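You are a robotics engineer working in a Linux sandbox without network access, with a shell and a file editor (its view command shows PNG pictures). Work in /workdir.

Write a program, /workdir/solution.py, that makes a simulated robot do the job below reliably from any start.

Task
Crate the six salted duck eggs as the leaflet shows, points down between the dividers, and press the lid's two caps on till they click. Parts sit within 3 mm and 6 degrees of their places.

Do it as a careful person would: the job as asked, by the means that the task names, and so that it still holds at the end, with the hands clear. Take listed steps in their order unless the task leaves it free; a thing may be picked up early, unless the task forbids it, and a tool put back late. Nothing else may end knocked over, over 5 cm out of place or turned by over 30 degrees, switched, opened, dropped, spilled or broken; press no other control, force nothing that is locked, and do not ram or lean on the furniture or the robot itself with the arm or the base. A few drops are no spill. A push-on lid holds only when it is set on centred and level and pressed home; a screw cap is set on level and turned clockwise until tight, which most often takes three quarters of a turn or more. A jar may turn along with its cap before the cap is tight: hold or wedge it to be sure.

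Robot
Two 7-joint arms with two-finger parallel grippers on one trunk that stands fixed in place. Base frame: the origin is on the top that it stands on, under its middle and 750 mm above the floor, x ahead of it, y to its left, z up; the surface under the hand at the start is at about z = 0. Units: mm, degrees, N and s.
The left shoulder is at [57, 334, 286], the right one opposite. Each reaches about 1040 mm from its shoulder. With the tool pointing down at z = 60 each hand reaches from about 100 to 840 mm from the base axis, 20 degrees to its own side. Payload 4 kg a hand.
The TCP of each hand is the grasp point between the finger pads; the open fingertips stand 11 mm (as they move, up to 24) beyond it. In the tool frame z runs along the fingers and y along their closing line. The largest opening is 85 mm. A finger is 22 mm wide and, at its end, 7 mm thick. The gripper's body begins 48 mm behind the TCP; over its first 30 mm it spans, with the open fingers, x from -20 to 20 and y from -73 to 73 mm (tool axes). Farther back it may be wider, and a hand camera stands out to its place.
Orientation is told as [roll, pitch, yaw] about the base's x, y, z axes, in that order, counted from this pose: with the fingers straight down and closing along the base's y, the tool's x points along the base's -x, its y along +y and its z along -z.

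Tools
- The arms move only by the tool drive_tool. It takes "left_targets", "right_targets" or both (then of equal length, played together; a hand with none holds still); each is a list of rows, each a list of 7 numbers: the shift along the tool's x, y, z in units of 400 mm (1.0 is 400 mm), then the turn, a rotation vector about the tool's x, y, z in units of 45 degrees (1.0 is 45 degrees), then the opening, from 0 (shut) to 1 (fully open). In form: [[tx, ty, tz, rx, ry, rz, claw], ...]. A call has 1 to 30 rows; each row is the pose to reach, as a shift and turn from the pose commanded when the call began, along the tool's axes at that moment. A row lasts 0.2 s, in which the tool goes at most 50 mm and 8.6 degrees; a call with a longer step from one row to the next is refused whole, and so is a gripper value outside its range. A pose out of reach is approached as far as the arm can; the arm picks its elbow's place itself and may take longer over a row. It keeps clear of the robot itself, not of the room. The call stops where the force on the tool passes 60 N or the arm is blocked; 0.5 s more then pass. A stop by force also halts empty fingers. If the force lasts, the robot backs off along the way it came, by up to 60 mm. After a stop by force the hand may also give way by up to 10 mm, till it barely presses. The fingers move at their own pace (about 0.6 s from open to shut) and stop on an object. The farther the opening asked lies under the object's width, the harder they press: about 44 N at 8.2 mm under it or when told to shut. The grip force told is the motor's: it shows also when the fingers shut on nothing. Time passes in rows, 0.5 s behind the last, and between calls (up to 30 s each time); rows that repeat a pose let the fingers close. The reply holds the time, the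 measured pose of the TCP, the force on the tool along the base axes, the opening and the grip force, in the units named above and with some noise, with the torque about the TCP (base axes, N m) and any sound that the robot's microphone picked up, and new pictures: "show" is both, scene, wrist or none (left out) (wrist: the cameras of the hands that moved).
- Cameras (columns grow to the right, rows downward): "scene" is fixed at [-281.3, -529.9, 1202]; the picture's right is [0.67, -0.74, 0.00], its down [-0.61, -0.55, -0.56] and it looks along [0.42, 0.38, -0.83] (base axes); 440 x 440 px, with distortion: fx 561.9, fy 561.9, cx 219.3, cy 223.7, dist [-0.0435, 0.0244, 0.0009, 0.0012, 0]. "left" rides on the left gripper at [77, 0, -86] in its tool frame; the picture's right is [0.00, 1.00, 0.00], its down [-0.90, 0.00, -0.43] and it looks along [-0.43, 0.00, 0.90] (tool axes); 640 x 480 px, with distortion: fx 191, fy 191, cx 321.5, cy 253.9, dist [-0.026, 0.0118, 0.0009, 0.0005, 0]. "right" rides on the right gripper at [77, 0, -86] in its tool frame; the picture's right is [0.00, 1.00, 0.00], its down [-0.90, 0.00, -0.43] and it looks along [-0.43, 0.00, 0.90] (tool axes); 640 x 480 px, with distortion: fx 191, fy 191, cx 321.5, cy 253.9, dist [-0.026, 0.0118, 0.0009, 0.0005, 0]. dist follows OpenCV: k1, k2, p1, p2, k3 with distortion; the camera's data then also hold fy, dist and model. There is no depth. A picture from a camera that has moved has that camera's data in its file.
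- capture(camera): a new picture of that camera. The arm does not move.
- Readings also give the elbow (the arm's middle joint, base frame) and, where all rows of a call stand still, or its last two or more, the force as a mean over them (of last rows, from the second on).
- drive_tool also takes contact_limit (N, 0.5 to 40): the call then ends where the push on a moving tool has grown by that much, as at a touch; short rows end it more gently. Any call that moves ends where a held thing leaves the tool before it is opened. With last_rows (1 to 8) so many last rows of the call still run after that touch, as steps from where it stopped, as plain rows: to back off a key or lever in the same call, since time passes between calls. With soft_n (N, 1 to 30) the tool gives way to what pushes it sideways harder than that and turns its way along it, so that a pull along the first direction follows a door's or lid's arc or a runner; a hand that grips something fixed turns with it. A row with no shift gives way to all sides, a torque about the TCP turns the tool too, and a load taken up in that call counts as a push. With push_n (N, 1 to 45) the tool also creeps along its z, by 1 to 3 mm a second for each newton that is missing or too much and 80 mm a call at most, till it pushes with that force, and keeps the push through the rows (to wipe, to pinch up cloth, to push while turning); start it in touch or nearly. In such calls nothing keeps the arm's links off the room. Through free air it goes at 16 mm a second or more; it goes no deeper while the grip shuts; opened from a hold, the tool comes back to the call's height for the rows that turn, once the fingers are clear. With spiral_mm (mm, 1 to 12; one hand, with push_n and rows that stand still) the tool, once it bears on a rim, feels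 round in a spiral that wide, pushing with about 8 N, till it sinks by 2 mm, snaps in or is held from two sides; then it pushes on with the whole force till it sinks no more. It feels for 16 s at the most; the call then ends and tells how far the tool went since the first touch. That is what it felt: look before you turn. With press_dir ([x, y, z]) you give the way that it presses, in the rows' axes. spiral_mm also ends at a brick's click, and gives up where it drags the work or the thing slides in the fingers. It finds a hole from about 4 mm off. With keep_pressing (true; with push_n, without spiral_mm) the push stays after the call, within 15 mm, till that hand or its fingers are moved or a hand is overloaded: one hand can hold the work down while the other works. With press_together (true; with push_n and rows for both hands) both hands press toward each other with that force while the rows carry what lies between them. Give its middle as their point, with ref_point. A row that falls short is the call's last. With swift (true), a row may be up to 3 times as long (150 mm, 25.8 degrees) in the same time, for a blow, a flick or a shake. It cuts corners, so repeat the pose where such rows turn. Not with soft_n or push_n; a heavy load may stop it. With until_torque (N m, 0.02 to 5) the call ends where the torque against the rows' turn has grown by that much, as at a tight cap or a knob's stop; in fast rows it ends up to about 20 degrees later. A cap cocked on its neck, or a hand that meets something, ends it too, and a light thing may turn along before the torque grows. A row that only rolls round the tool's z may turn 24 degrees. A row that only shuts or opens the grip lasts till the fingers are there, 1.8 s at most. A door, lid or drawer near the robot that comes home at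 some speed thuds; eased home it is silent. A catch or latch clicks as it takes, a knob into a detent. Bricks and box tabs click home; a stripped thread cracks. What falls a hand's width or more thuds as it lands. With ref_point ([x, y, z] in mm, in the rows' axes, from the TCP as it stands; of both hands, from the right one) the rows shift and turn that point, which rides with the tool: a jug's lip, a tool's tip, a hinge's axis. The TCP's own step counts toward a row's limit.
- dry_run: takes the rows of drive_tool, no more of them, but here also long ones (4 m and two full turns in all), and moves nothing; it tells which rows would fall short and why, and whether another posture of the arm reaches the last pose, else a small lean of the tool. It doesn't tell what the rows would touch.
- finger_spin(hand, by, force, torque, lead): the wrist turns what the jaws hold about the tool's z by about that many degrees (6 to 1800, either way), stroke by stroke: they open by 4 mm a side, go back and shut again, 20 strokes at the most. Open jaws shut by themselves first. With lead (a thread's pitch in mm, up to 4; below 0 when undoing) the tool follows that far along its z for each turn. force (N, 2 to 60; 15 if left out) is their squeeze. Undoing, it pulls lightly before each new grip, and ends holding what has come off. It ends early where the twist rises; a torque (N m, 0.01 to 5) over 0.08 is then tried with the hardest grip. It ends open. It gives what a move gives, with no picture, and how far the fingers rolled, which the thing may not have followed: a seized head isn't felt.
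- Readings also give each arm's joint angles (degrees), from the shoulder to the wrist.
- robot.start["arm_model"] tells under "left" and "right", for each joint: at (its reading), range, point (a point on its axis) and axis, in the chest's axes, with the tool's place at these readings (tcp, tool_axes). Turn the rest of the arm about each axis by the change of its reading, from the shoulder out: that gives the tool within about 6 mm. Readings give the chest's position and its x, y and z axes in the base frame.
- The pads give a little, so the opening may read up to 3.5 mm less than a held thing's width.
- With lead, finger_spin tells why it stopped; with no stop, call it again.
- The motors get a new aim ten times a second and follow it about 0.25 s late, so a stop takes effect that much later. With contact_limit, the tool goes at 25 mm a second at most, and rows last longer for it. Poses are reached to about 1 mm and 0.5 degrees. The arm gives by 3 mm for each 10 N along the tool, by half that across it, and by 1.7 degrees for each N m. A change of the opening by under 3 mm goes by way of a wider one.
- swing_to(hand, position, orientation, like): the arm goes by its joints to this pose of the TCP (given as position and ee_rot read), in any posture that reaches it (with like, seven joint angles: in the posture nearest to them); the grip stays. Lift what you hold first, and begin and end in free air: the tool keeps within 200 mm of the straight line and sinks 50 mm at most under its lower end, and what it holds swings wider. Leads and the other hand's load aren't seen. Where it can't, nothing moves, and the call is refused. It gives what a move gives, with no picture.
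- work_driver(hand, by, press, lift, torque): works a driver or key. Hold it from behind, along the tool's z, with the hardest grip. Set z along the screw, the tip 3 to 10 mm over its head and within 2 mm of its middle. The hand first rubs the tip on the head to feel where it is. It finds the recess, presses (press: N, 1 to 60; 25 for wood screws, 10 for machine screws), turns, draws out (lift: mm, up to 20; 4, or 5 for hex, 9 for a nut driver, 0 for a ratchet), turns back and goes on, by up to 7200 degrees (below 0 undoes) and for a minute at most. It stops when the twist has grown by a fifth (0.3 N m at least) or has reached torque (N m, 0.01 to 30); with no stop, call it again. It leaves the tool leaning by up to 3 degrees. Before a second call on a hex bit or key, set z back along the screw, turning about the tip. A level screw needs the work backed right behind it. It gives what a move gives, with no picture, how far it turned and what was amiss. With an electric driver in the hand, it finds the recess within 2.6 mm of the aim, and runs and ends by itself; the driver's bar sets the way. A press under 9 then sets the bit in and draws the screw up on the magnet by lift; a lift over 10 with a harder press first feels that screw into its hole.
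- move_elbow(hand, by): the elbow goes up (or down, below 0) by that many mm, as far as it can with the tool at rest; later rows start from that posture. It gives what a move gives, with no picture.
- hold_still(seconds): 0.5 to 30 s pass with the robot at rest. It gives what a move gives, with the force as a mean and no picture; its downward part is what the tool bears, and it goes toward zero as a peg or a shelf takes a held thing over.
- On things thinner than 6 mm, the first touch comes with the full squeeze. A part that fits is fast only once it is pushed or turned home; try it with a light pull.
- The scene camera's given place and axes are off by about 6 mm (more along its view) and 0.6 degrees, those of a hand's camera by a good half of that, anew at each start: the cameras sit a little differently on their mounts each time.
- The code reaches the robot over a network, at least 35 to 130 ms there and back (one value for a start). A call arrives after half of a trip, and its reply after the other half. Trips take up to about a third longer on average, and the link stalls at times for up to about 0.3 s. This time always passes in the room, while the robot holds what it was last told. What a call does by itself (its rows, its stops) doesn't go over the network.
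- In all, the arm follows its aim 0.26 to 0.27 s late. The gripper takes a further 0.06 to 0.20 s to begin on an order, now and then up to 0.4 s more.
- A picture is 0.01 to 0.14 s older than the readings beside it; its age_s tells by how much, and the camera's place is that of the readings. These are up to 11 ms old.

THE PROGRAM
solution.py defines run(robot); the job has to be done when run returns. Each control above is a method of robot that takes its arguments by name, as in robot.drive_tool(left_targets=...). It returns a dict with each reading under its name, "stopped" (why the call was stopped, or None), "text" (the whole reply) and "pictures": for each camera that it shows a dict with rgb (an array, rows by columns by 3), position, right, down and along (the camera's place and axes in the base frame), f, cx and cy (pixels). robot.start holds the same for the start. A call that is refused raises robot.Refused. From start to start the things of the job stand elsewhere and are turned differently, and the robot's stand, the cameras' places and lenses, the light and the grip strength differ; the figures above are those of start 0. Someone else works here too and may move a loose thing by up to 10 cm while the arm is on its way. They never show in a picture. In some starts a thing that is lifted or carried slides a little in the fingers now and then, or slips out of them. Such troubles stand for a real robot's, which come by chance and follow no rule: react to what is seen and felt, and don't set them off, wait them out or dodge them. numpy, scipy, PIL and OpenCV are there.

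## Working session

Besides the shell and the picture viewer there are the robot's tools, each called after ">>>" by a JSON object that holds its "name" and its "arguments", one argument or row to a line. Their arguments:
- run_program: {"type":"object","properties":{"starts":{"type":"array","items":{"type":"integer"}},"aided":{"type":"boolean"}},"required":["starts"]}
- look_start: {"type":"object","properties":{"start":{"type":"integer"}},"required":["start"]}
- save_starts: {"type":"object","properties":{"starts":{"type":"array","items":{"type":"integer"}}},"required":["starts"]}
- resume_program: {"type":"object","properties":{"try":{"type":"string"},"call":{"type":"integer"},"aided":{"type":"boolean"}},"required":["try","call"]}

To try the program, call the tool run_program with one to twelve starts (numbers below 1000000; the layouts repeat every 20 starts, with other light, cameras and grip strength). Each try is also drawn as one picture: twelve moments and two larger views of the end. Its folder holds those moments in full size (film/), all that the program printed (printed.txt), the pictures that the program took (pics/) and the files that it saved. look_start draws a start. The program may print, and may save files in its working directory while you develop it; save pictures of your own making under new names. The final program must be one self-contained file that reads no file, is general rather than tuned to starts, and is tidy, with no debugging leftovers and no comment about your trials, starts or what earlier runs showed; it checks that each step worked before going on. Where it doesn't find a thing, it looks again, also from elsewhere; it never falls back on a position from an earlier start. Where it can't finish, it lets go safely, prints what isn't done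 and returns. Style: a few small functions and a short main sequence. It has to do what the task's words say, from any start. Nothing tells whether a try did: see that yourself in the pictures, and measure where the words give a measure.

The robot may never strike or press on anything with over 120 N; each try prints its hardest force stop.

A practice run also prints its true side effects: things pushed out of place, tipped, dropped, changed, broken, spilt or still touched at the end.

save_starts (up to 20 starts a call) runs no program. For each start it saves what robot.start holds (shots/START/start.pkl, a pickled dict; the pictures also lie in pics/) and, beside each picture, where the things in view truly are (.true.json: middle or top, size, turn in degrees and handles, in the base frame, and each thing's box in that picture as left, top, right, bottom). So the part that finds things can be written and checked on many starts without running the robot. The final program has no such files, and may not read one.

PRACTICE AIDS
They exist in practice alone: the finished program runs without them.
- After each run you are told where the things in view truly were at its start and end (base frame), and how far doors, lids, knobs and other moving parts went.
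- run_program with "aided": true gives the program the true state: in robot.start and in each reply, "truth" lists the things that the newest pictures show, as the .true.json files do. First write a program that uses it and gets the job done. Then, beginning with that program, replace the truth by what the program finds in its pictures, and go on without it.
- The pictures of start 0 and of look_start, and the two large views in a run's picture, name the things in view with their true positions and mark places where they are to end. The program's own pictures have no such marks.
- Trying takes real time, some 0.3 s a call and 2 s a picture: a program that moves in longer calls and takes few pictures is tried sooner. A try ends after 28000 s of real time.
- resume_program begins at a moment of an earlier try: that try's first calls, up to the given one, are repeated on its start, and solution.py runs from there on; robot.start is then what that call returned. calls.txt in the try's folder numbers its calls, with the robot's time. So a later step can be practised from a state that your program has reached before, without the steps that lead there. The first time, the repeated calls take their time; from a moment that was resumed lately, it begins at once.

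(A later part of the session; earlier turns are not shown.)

View /workdir/runs/045_start218/film.png

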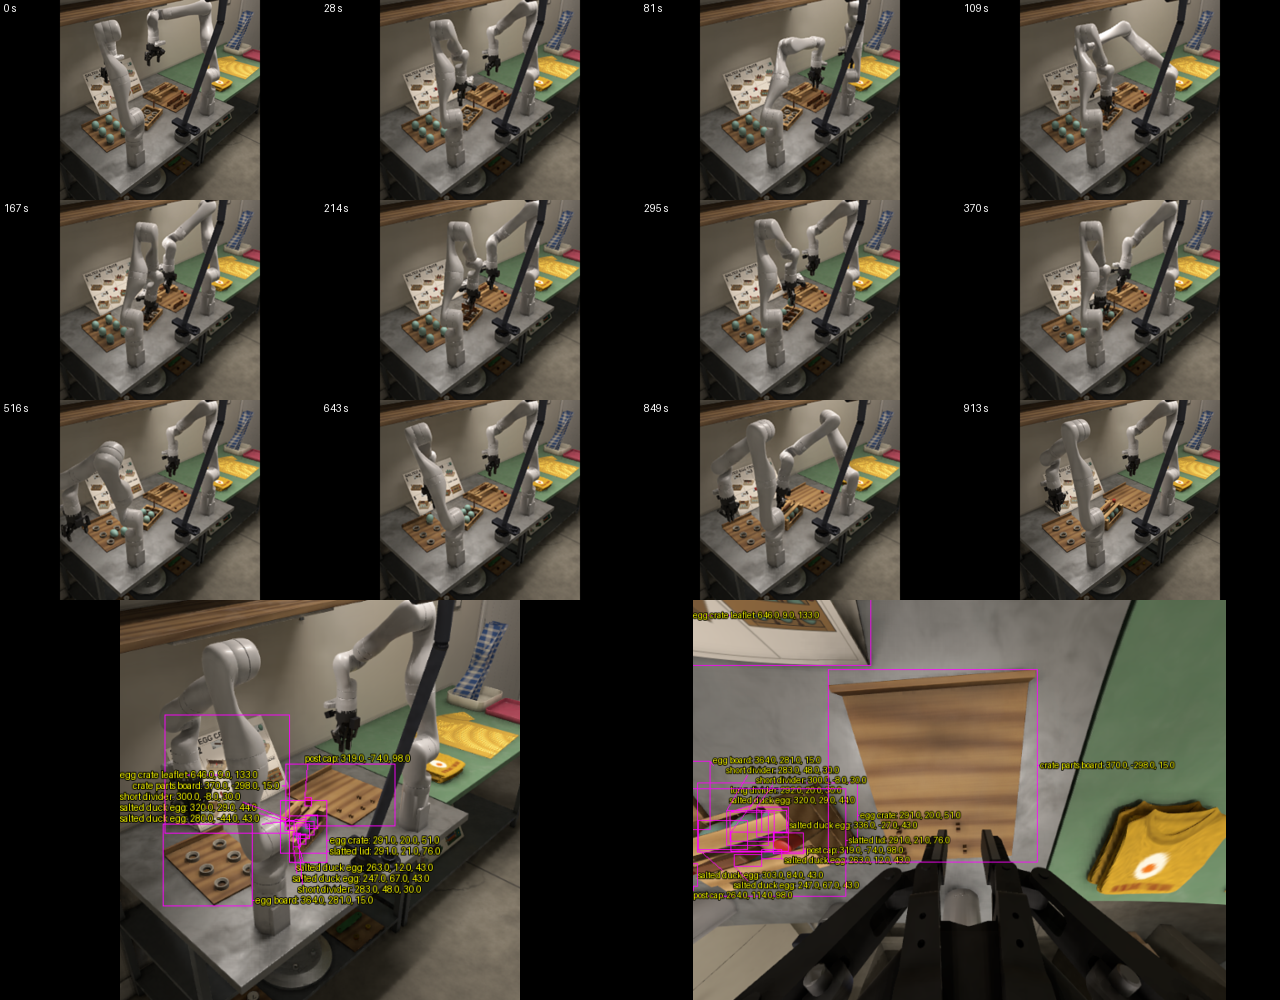

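```bash
cd /workdir && ls runs/045_start218 runs/045_start218/film; head -c 1500 runs/045_start218/calls.txt; grep -n -i "stop" runs/045_start218/calls.txt | cut -c1-220 | head -60
```

```text
runs/045_start218:
calls.txt
film
film.png
pics
printed.txt
solution.py

runs/045_start218/film:
00_0s.png
01_28s.png
02_81s.png
03_109s.png
04_167s.png
05_214s.png
06_295s.png
07_370s.png
08_516s.png
09_643s.png
10_849s.png
11_913s.png
1 1.8 s drive_tool
2 2.6 s move_elbow
3 7.6 s swing_to
4 9.3 s drive_tool
5 10.2 s move_elbow
6 15.0 s swing_to
7 18.5 s drive_tool
8 21.8 s drive_tool
9 21.8 s capture
10 28.2 s drive_tool
11 28.2 s capture
12 31.8 s drive_tool
13 31.9 s capture
14 35.0 s drive_tool
15 35.1 s capture
16 44.0 s drive_tool
17 46.3 s swing_to
18 49.5 s drive_tool
19 49.5 s capture
20 53.1 s drive_tool
21 53.1 s capture
22 57.5 s drive_tool
23 57.5 s capture
24 61.1 s drive_tool
25 61.1 s capture
26 71.2 s drive_tool
27 71.2 s capture
28 75.1 s drive_tool
29 80.6 s drive_tool
30 83.6 s drive_tool
31 83.6 s capture
32 86.6 s drive_tool
33 86.7 s capture
34 88.6 s drive_tool
35 90.2 s drive_tool
36 93.0 s drive_tool
37 96.5 s drive_tool
38 101.9 s drive_tool
39 102.9 s drive_tool
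40 102.9 s capture
41 103.0 s capture
42 104.2 s drive_tool
43 108.5 s drive_tool
44 109.3 s drive_tool
45 111.4 s drive_tool
46 112.3 s drive_tool
47 113.3 s drive_tool
48 114.1 s drive_tool
49 114.1 s capture
50 114.2 s capture
51 119.6 s drive_tool
52 122.9 s drive_tool
53 124.5 s drive_tool
54 124.5 s capture
55 129.0 s drive_tool
56 131.0 s swing_to
57 135.7 s drive_tool
58 138.5 s drive_tool
59 138.5 s capture
60 141.3 s drive_tool
61 141.3 s capture
62 142.6 s drive_tool
63 144.1 s drive_tool
64 145.1 s drive_tool
65 149.0 s drive_tool
66 152.6 s drive_tool
67 156.9 s drive_tool
68 158.4 s drive_tool
69 158.4 s capture
70 158.5 s capture
71 159.7 s drive_tool
72 164.1 s drive_tool
73 164.8 s drive_tool
74 166.9 s d
```

```bash
cd /workdir && awk '$1>=330{printf "%s:%s:%s ", $1,$2,substr($4,1,1)}' runs/045_start218/calls.txt; echo; ls runs/045_start218/pics | grep png | tail -60 | tr '\n' ' '; echo; cat dev/hooks.py; cat dev/P; cat dev/B
```

```text
330:587.9:c 331:591.1:d 332:591.1:c 333:594.7:d 334:594.7:c 335:607.3:d 336:610.2:d 337:610.3:c 338:613.3:d 339:613.3:c 340:614.5:d 341:616.1:d 342:620.8:d 343:627.3:d 344:631.4:d 345:632.7:d 346:637.6:d 347:637.6:c 348:642.8:d 349:642.9:c 350:646.5:d 351:646.5:c 352:650.1:d 353:650.1:c 354:664.6:d 355:664.7:c 356:668.2:d 357:668.3:c 358:671.5:d 359:671.5:c 360:687.1:d 361:689.6:d 362:689.7:c 363:692.3:d 364:692.3:c 365:694.0:d 366:695.4:d 367:697.5:d 368:704.1:d 369:708.0:d 370:709.2:d 371:713.3:d 372:713.3:c 373:718.5:d 374:718.5:c 375:722.1:d 376:722.2:c 377:725.3:d 378:725.4:c 379:736.6:d 380:739.4:d 381:739.4:c 382:742.2:d 383:742.3:c 384:744.2:d 385:745.5:d 386:748.9:d 387:752.6:d 388:754.8:d 389:755.7:d 390:755.8:c 391:755.8:c 392:756.9:d 393:759.5:d 394:761.0:d 395:762.6:d 396:763.7:d 397:764.7:d 398:765.5:d 399:765.5:c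 400:765.6:c 401:766.7:d 402:769.5:d 403:770.8:d 404:771.6:d 405:772.4:d 406:773.5:d 407:774.3:d 408:776.0:d 409:777.2:d 410:778.1:d 411:778.9:d 412:778.9:c 413:779.0:c 414:780.9:d 415:784.0:d 416:785.4:d 417:785.4:c 418:789.9:d 419:791.8:d 420:791.8:c 421:794.7:d 422:794.7:c 423:796.2:d 424:797.9:d 425:801.2:d 426:802.0:d 427:805.2:d 428:806.9:d 429:807.0:c 430:807.0:c 431:808.2:d 432:813.3:d 433:814.1:d 434:816.3:d 435:817.7:d 436:818.8:d 437:820.3:d 438:820.3:c 439:820.4:c 440:824.4:d 441:828.5:d 442:828.5:c 443:833.0:d 444:836.7:d 445:836.7:c 446:839.5:d 447:839.6:c 448:841.5:d 449:843.0:d 450:844.6:d 451:848.9:d 452:850.4:d 453:852.0:d 454:853.1:d 455:853.1:c 456:853.2:c 457:854.5:d 458:856.7:d 459:857.4:d 460:861.0:d 461:862.2:d 462:863.1:d 463:863.9:d 464:863.9:c 465:864.0:c 466:866.2:d 467:870.3:d 468:873.0:s 469:873.0:c 470:875.6:d 471:877.4:d 472:881.1:d 473:881.1:c 474:884.7:d 475:884.7:c 476:886.6:d 477:888.2:d 478:891.4:d 479:892.7:d 480:894.7:d 481:895.7:d 482:895.7:c 483:895.8:c 484:897.2:d 485:899.5:d 486:900.3:d 487:903.7:d 488:904.9:d 489:905.8:d 490:906.6:d 491:906.6:c 492:906.6:c 493:910.7:d 494:913.3:d 
328_left.png 330_left.png 336_right.png 338_right.png 346_left.png 347_right.png 355_left.png 356_right.png 361_left.png 363_left.png 366_left.png 368_left.png 370_left.png 372_left.png 374_left.png 376_left.png 380_left.png 382_left.png 390_left.png 393_left.png 395_left.png 397_left.png 399_left.png 401_left.png 403_left.png 407_left.png 409_left.png 417_left.png 419_left.png 421_left.png 424_left.png 427_left.png 429_left.png 436_left.png 437_right.png 446_left.png 447_right.png 459_left.png 460_right.png 464_right.png 467_right.png 469_right.png 477_left.png 478_right.png 486_left.png 487_right.png 490_right.png 493_right.png 495_right.png 504_left.png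 505_right.png 513_left.png 514_right.png 518_right.png 522_right.png 524_right.png 532_left.png 533_right.png 541_left.png 542_right.png 

# ================= dev hooks
import pickle, os, warnings; warnings.simplefilter("ignore")
np.set_printoptions(precision=1, suppress=True, linewidth=200)
class Spy:
    def __init__(s, robot):
        s.r, s.start, s.Refused, s.n = robot, robot.start, robot.Refused, 0
        s.truth = robot.start.get("truth"); s.f = open("log.txt", "w"); s.known = set(); s.note(robot.start, quiet=True)
    def note(s, r, quiet=False):
        if r.get("truth"): r["truth"] = [t for t in r["truth"] if "tilt" in t]
        for t in r.get("truth") or []:
            key = (t["name"], tuple(t["centre"]), t["tilt"], t["yaw"] if "egg" != t["name"][-3:] and "cap" not in t["name"] else 0)
            if key not in s.known:
                new = not quiet and not any(k[0] == key[0] and norm(np.subtract(k[1], key[1])) < 6 for k in s.known)
                free = all(r[h + "_finger_force"] < 4 or r[h + "_finger_gap"] < 1 or norm(np.subtract(r[h + "_position"], key[1])) > 60 for h in ("left", "right") if h + "_position" in r)
                s.known.add(key); s.log("      TRUE", *key, "MOVED@%d" % s.n if new and free else "")
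        if r.get("truth"): s.truth = r["truth"]
    def log(s, *a): print(*a, file=s.f, flush=True)
    def __getattr__(s, name):
        def call(**kw):
            try: r = getattr(s.r, name)(**kw)
            except s.r.Refused as e:
                s.log("REFUSED", name, e); raise
            s.n += 1
            h = kw.get("hand") or kw.get("camera") or ("left" if "left_targets" in kw else "right")
            if name in ("capture", "dry_run"): s.log(s.n, name, h); s.note(r); return r
            extra = [l for l in r["text"].split("\n") if l and not l.startswith(("left_", "right_", "chest", "t:")) and "joints allow" not in l]
            extra = [e.replace("the force on the tool changed by as much as was asked; the commanded pose now lies on the row's line, as far along as the tool got", "TOUCH") for e in extra]
            s.log(s.n, name[:5], h[0], r["t"], {k: (len(v) if k.endswith("targets") else v) for k, v in kw.items() if k not in ("hand", "position", "orientation", "like") and not k.endswith("targets")} or "",
                  r[h + "_position"], r[h + "_ee_rot"], "F", r[h + "_contact_force"], "g", r[h + "_finger_gap"], r[h + "_finger_force"], "j", [int(a) for a in r[h + "_joint angles"]], *extra)
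            s.note(r)
            if r.get("truth") and r[h + "_finger_force"] > 4 and r[h + "_finger_gap"] > 1:
                H = pose(*r[h + "_position"], *r[h + "_ee_rot"])
                t = min((t for t in r["truth"] if "board" not in t["name"] and "crate" not in t["name"]), key=lambda t: norm(carry(H, (0, 0, -25)) - t["centre"]))
                s.log("      INHAND", t["name"], carry(inv(H), t["centre"]), t["tilt"])
            return r
        return call
SPY = []
def log(*a): SPY[0].log("   ", *a)
_look = Hand.look
def look(self):
    v = _look(self)
    p = dict(v.picture); p["rgb"] = cv2.imencode(".png", p["rgb"])[1]
    pickle.dump(dict(picture=p, mount=self.mount, hands=[(h.gap, h.frame) for h in (self, self.other)], truth=SPY[0].truth), open(f"v{SPY[0].n:03d}_{self.name}.pkl", "wb"))
    return v
Hand.look = look
_fit = fit
def fit(views, shape, frame, spread, *a, **k):
    out = _fit(views, shape, frame, spread, *a, **k)
    if not (len(views) == 1 and "camera_spread" in k): log("fit", len(views), np.ptp(shape.corners, axis=0).round().astype(int), numbers(out[0]), "d", numbers(inv(frame) @ out[0]), "score %.2f" % out[1])
    return out
_print = print
def print(*a, **k):
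    if "file" in k or "Trying" not in a[0]: _print(*a, **k)
    if "file" not in k: log("PRINT", *a)
_pack = Packer.pack
def pack(self, kind):
    log("=====", kind.name); _pack(self, kind)
Packer.pack = pack
_lower = Packer.lower
def lower(self, kind):
    hand = self.worker; goal = self.goal; log("held", hand.name, numbers(hand.load)); r = _lower(self, kind)
    log("lowered %s%s%.0f:%.1f" % ("" if r else "!", hand.name[0], tilt(hand.load), (hand.frame @ hand.load - goal)[2, 3])); return r
Packer.lower = lower
_check = Packer.check
def check(self, kind):
    o = _check(self, kind); seat = self.seat; extra = ()
    if SPY[0].truth:
        t = min(SPY[0].truth, key=lambda t: norm((self.crate @ seat)[:3, 3] - t['centre']) + 999 * (not t['name'].endswith(kind.name))); extra = ('true', carry(inv(self.crate @ seat), t['centre']), t['tilt'])
    log('RESULT', kind.name, numbers(o), 'tilt %.1f' % tilt(o), *extra); return o
Packer.check = check
_run = run
def run(robot):
    SPY.append(Spy(robot))
    _run(SPY[0])
    T = SPY[0].truth or []
    for c in (t for t in T if t["name"] == "egg crate"):
        C = pose(*c["centre"][:2], yaw=c["yaw"]); out = []
        for kind, seat in [(k, s) for k in (LONG, SHORT, EGG, LID, CAP) for s in k.seats]:
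            P = (C @ seat)[:3, 3] + (0, 0, 35 * (kind is LID))
            t = min(T, key=lambda t: norm(P - t['centre']) + 999 * (not t['name'].endswith(kind.name))); out.append("%.0f/%d" % (norm(P - t["centre"]), t["tilt"]))
        log("FINAL", *out)
#!/usr/bin/env python3
"compact trouble list: P RUNNO [start]"
import sys,re,glob,itertools
for f in sorted(glob.glob(f'/workdir/runs/{int(sys.argv[1]):03d}_start{"".join(sys.argv[2:]) or "*"}/log.txt')):
    out=[]; n=0
    for l in open(f):
        l=l.strip()
        if l[:1].isdigit(): n=l.split()[0]
        if 'left the tool' in l: out.append((n,'SLIP'))
        elif m:=re.search(r'would meet the (\w+)|joint \d at its end|passed its|blocked|REFUSED',l):
            if 'move_' not in l: out.append((n,'<'+m.group(0).replace('would meet the ','')+'>'))
        if 'PRINT' in l and 'packed' not in l: out.append((n,re.sub(r'PRINT |Trying again: |the | is to be| on its way| Not done.*| was| is| it| where','',l)[:60]))
        if 'FINAL' in l: out.append((n,l))
    o=[]
    for k,g in itertools.groupby(out,key=lambda e:e[1]):
        g=list(g); o.append(f'@{g[0][0]} {k}'+(f' x{len(g)}' if len(g)>1 else ''))
    print(f.split('/')[3][9:]+':','; '.join(o if len(o)<26 else o[:22]+['...']+o[-2:]))
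#!/bin/bash
cd /workdir; cat src/*.py $* dev/hooks.py > solution.py; python3 -c "import solution"
```

```bash
cd /workdir && awk '$1>=255 && $1<=332{printf "%s:%s:%s ", $1,$2,substr($4,1,1)}' runs/045_start218/calls.txt; echo; ls runs/045_start218/pics | grep png | sed -n 55,90p | tr '\n' ' '; python3 - <<'E'
import cv2,glob,numpy as np
fs=sorted(glob.glob('/workdir/runs/045_start218/pics/*.png'))
fs=[f for f in fs if 326<=int(f.split('/')[-1][:3])<=430]
ims=[]
for f in fs[:30]:
    im=cv2.resize(cv2.imread(f),(320,240)); cv2.putText(im,f.split('/')[-1],(4,16),0,0.5,(0,255,255),1); ims.append(im)
while len(ims)%5: ims.append(ims[0]*0)
cv2.imwrite('/tmp/pv.png',np.vstack([np.hstack(ims[i:i+5]) for i in range(0,len(ims),5)]))
E
```

```text
255:430.1:d 256:431.3:d 257:432.2:d 258:433.0:d 259:433.0:c 260:433.1:c 261:438.4:d 262:442.8:d 263:442.8:c 264:446.6:d 265:451.6:d 266:454.3:d 267:454.3:c 268:457.4:d 269:457.4:c 270:459.3:d 271:460.9:d 272:462.9:d 273:465.7:d 274:469.2:d 275:472.4:d 276:474.5:s 277:474.6:c 278:480.2:d 279:480.3:c 280:483.8:d 281:483.9:c 282:487.5:d 283:487.5:c 284:491.9:d 285:492.0:c 286:497.3:d 287:497.4:c 288:501.3:d 289:501.3:c 290:504.5:d 291:504.6:c 292:515.9:d 293:521.4:s 294:526.9:d 295:530.6:d 296:530.6:c 297:533.5:d 298:533.5:c 299:535.2:d 300:536.9:d 301:539.5:d 302:542.5:d 303:546.0:d 304:547.0:d 305:547.0:c 306:547.1:c 307:548.2:d 308:550.8:d 309:551.5:d 310:553.5:d 311:554.8:d 312:555.9:d 313:556.9:d 314:556.9:c 315:556.9:c 316:559.4:d 317:562.5:d 318:565.0:d 319:567.2:s 320:567.3:c 321:573.1:d 322:573.2:c 323:576.4:d 324:576.4:c 325:579.6:d 326:579.6:c 327:583.1:d 328:583.1:c 329:587.9:d 330:587.9:c 331:591.1:d 332:591.1:c 
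233_right.png 241_left.png 242_right.png 255_left.png 256_right.png 259_left.png 263_left.png 265_left.png 272_left.png 273_right.png 282_left.png 283_right.png 295_left.png 296_right.png 300_left.png 304_right.png 306_right.png 315_left.png 317_left.png 319_left.png 322_left.png 324_left.png 326_left.png 328_left.png 330_left.png 336_right.png 338_right.png 346_left.png 347_right.png 355_left.png 356_right.png 361_left.png 363_left.png 366_left.png 368_left.png 370_left.png 
```

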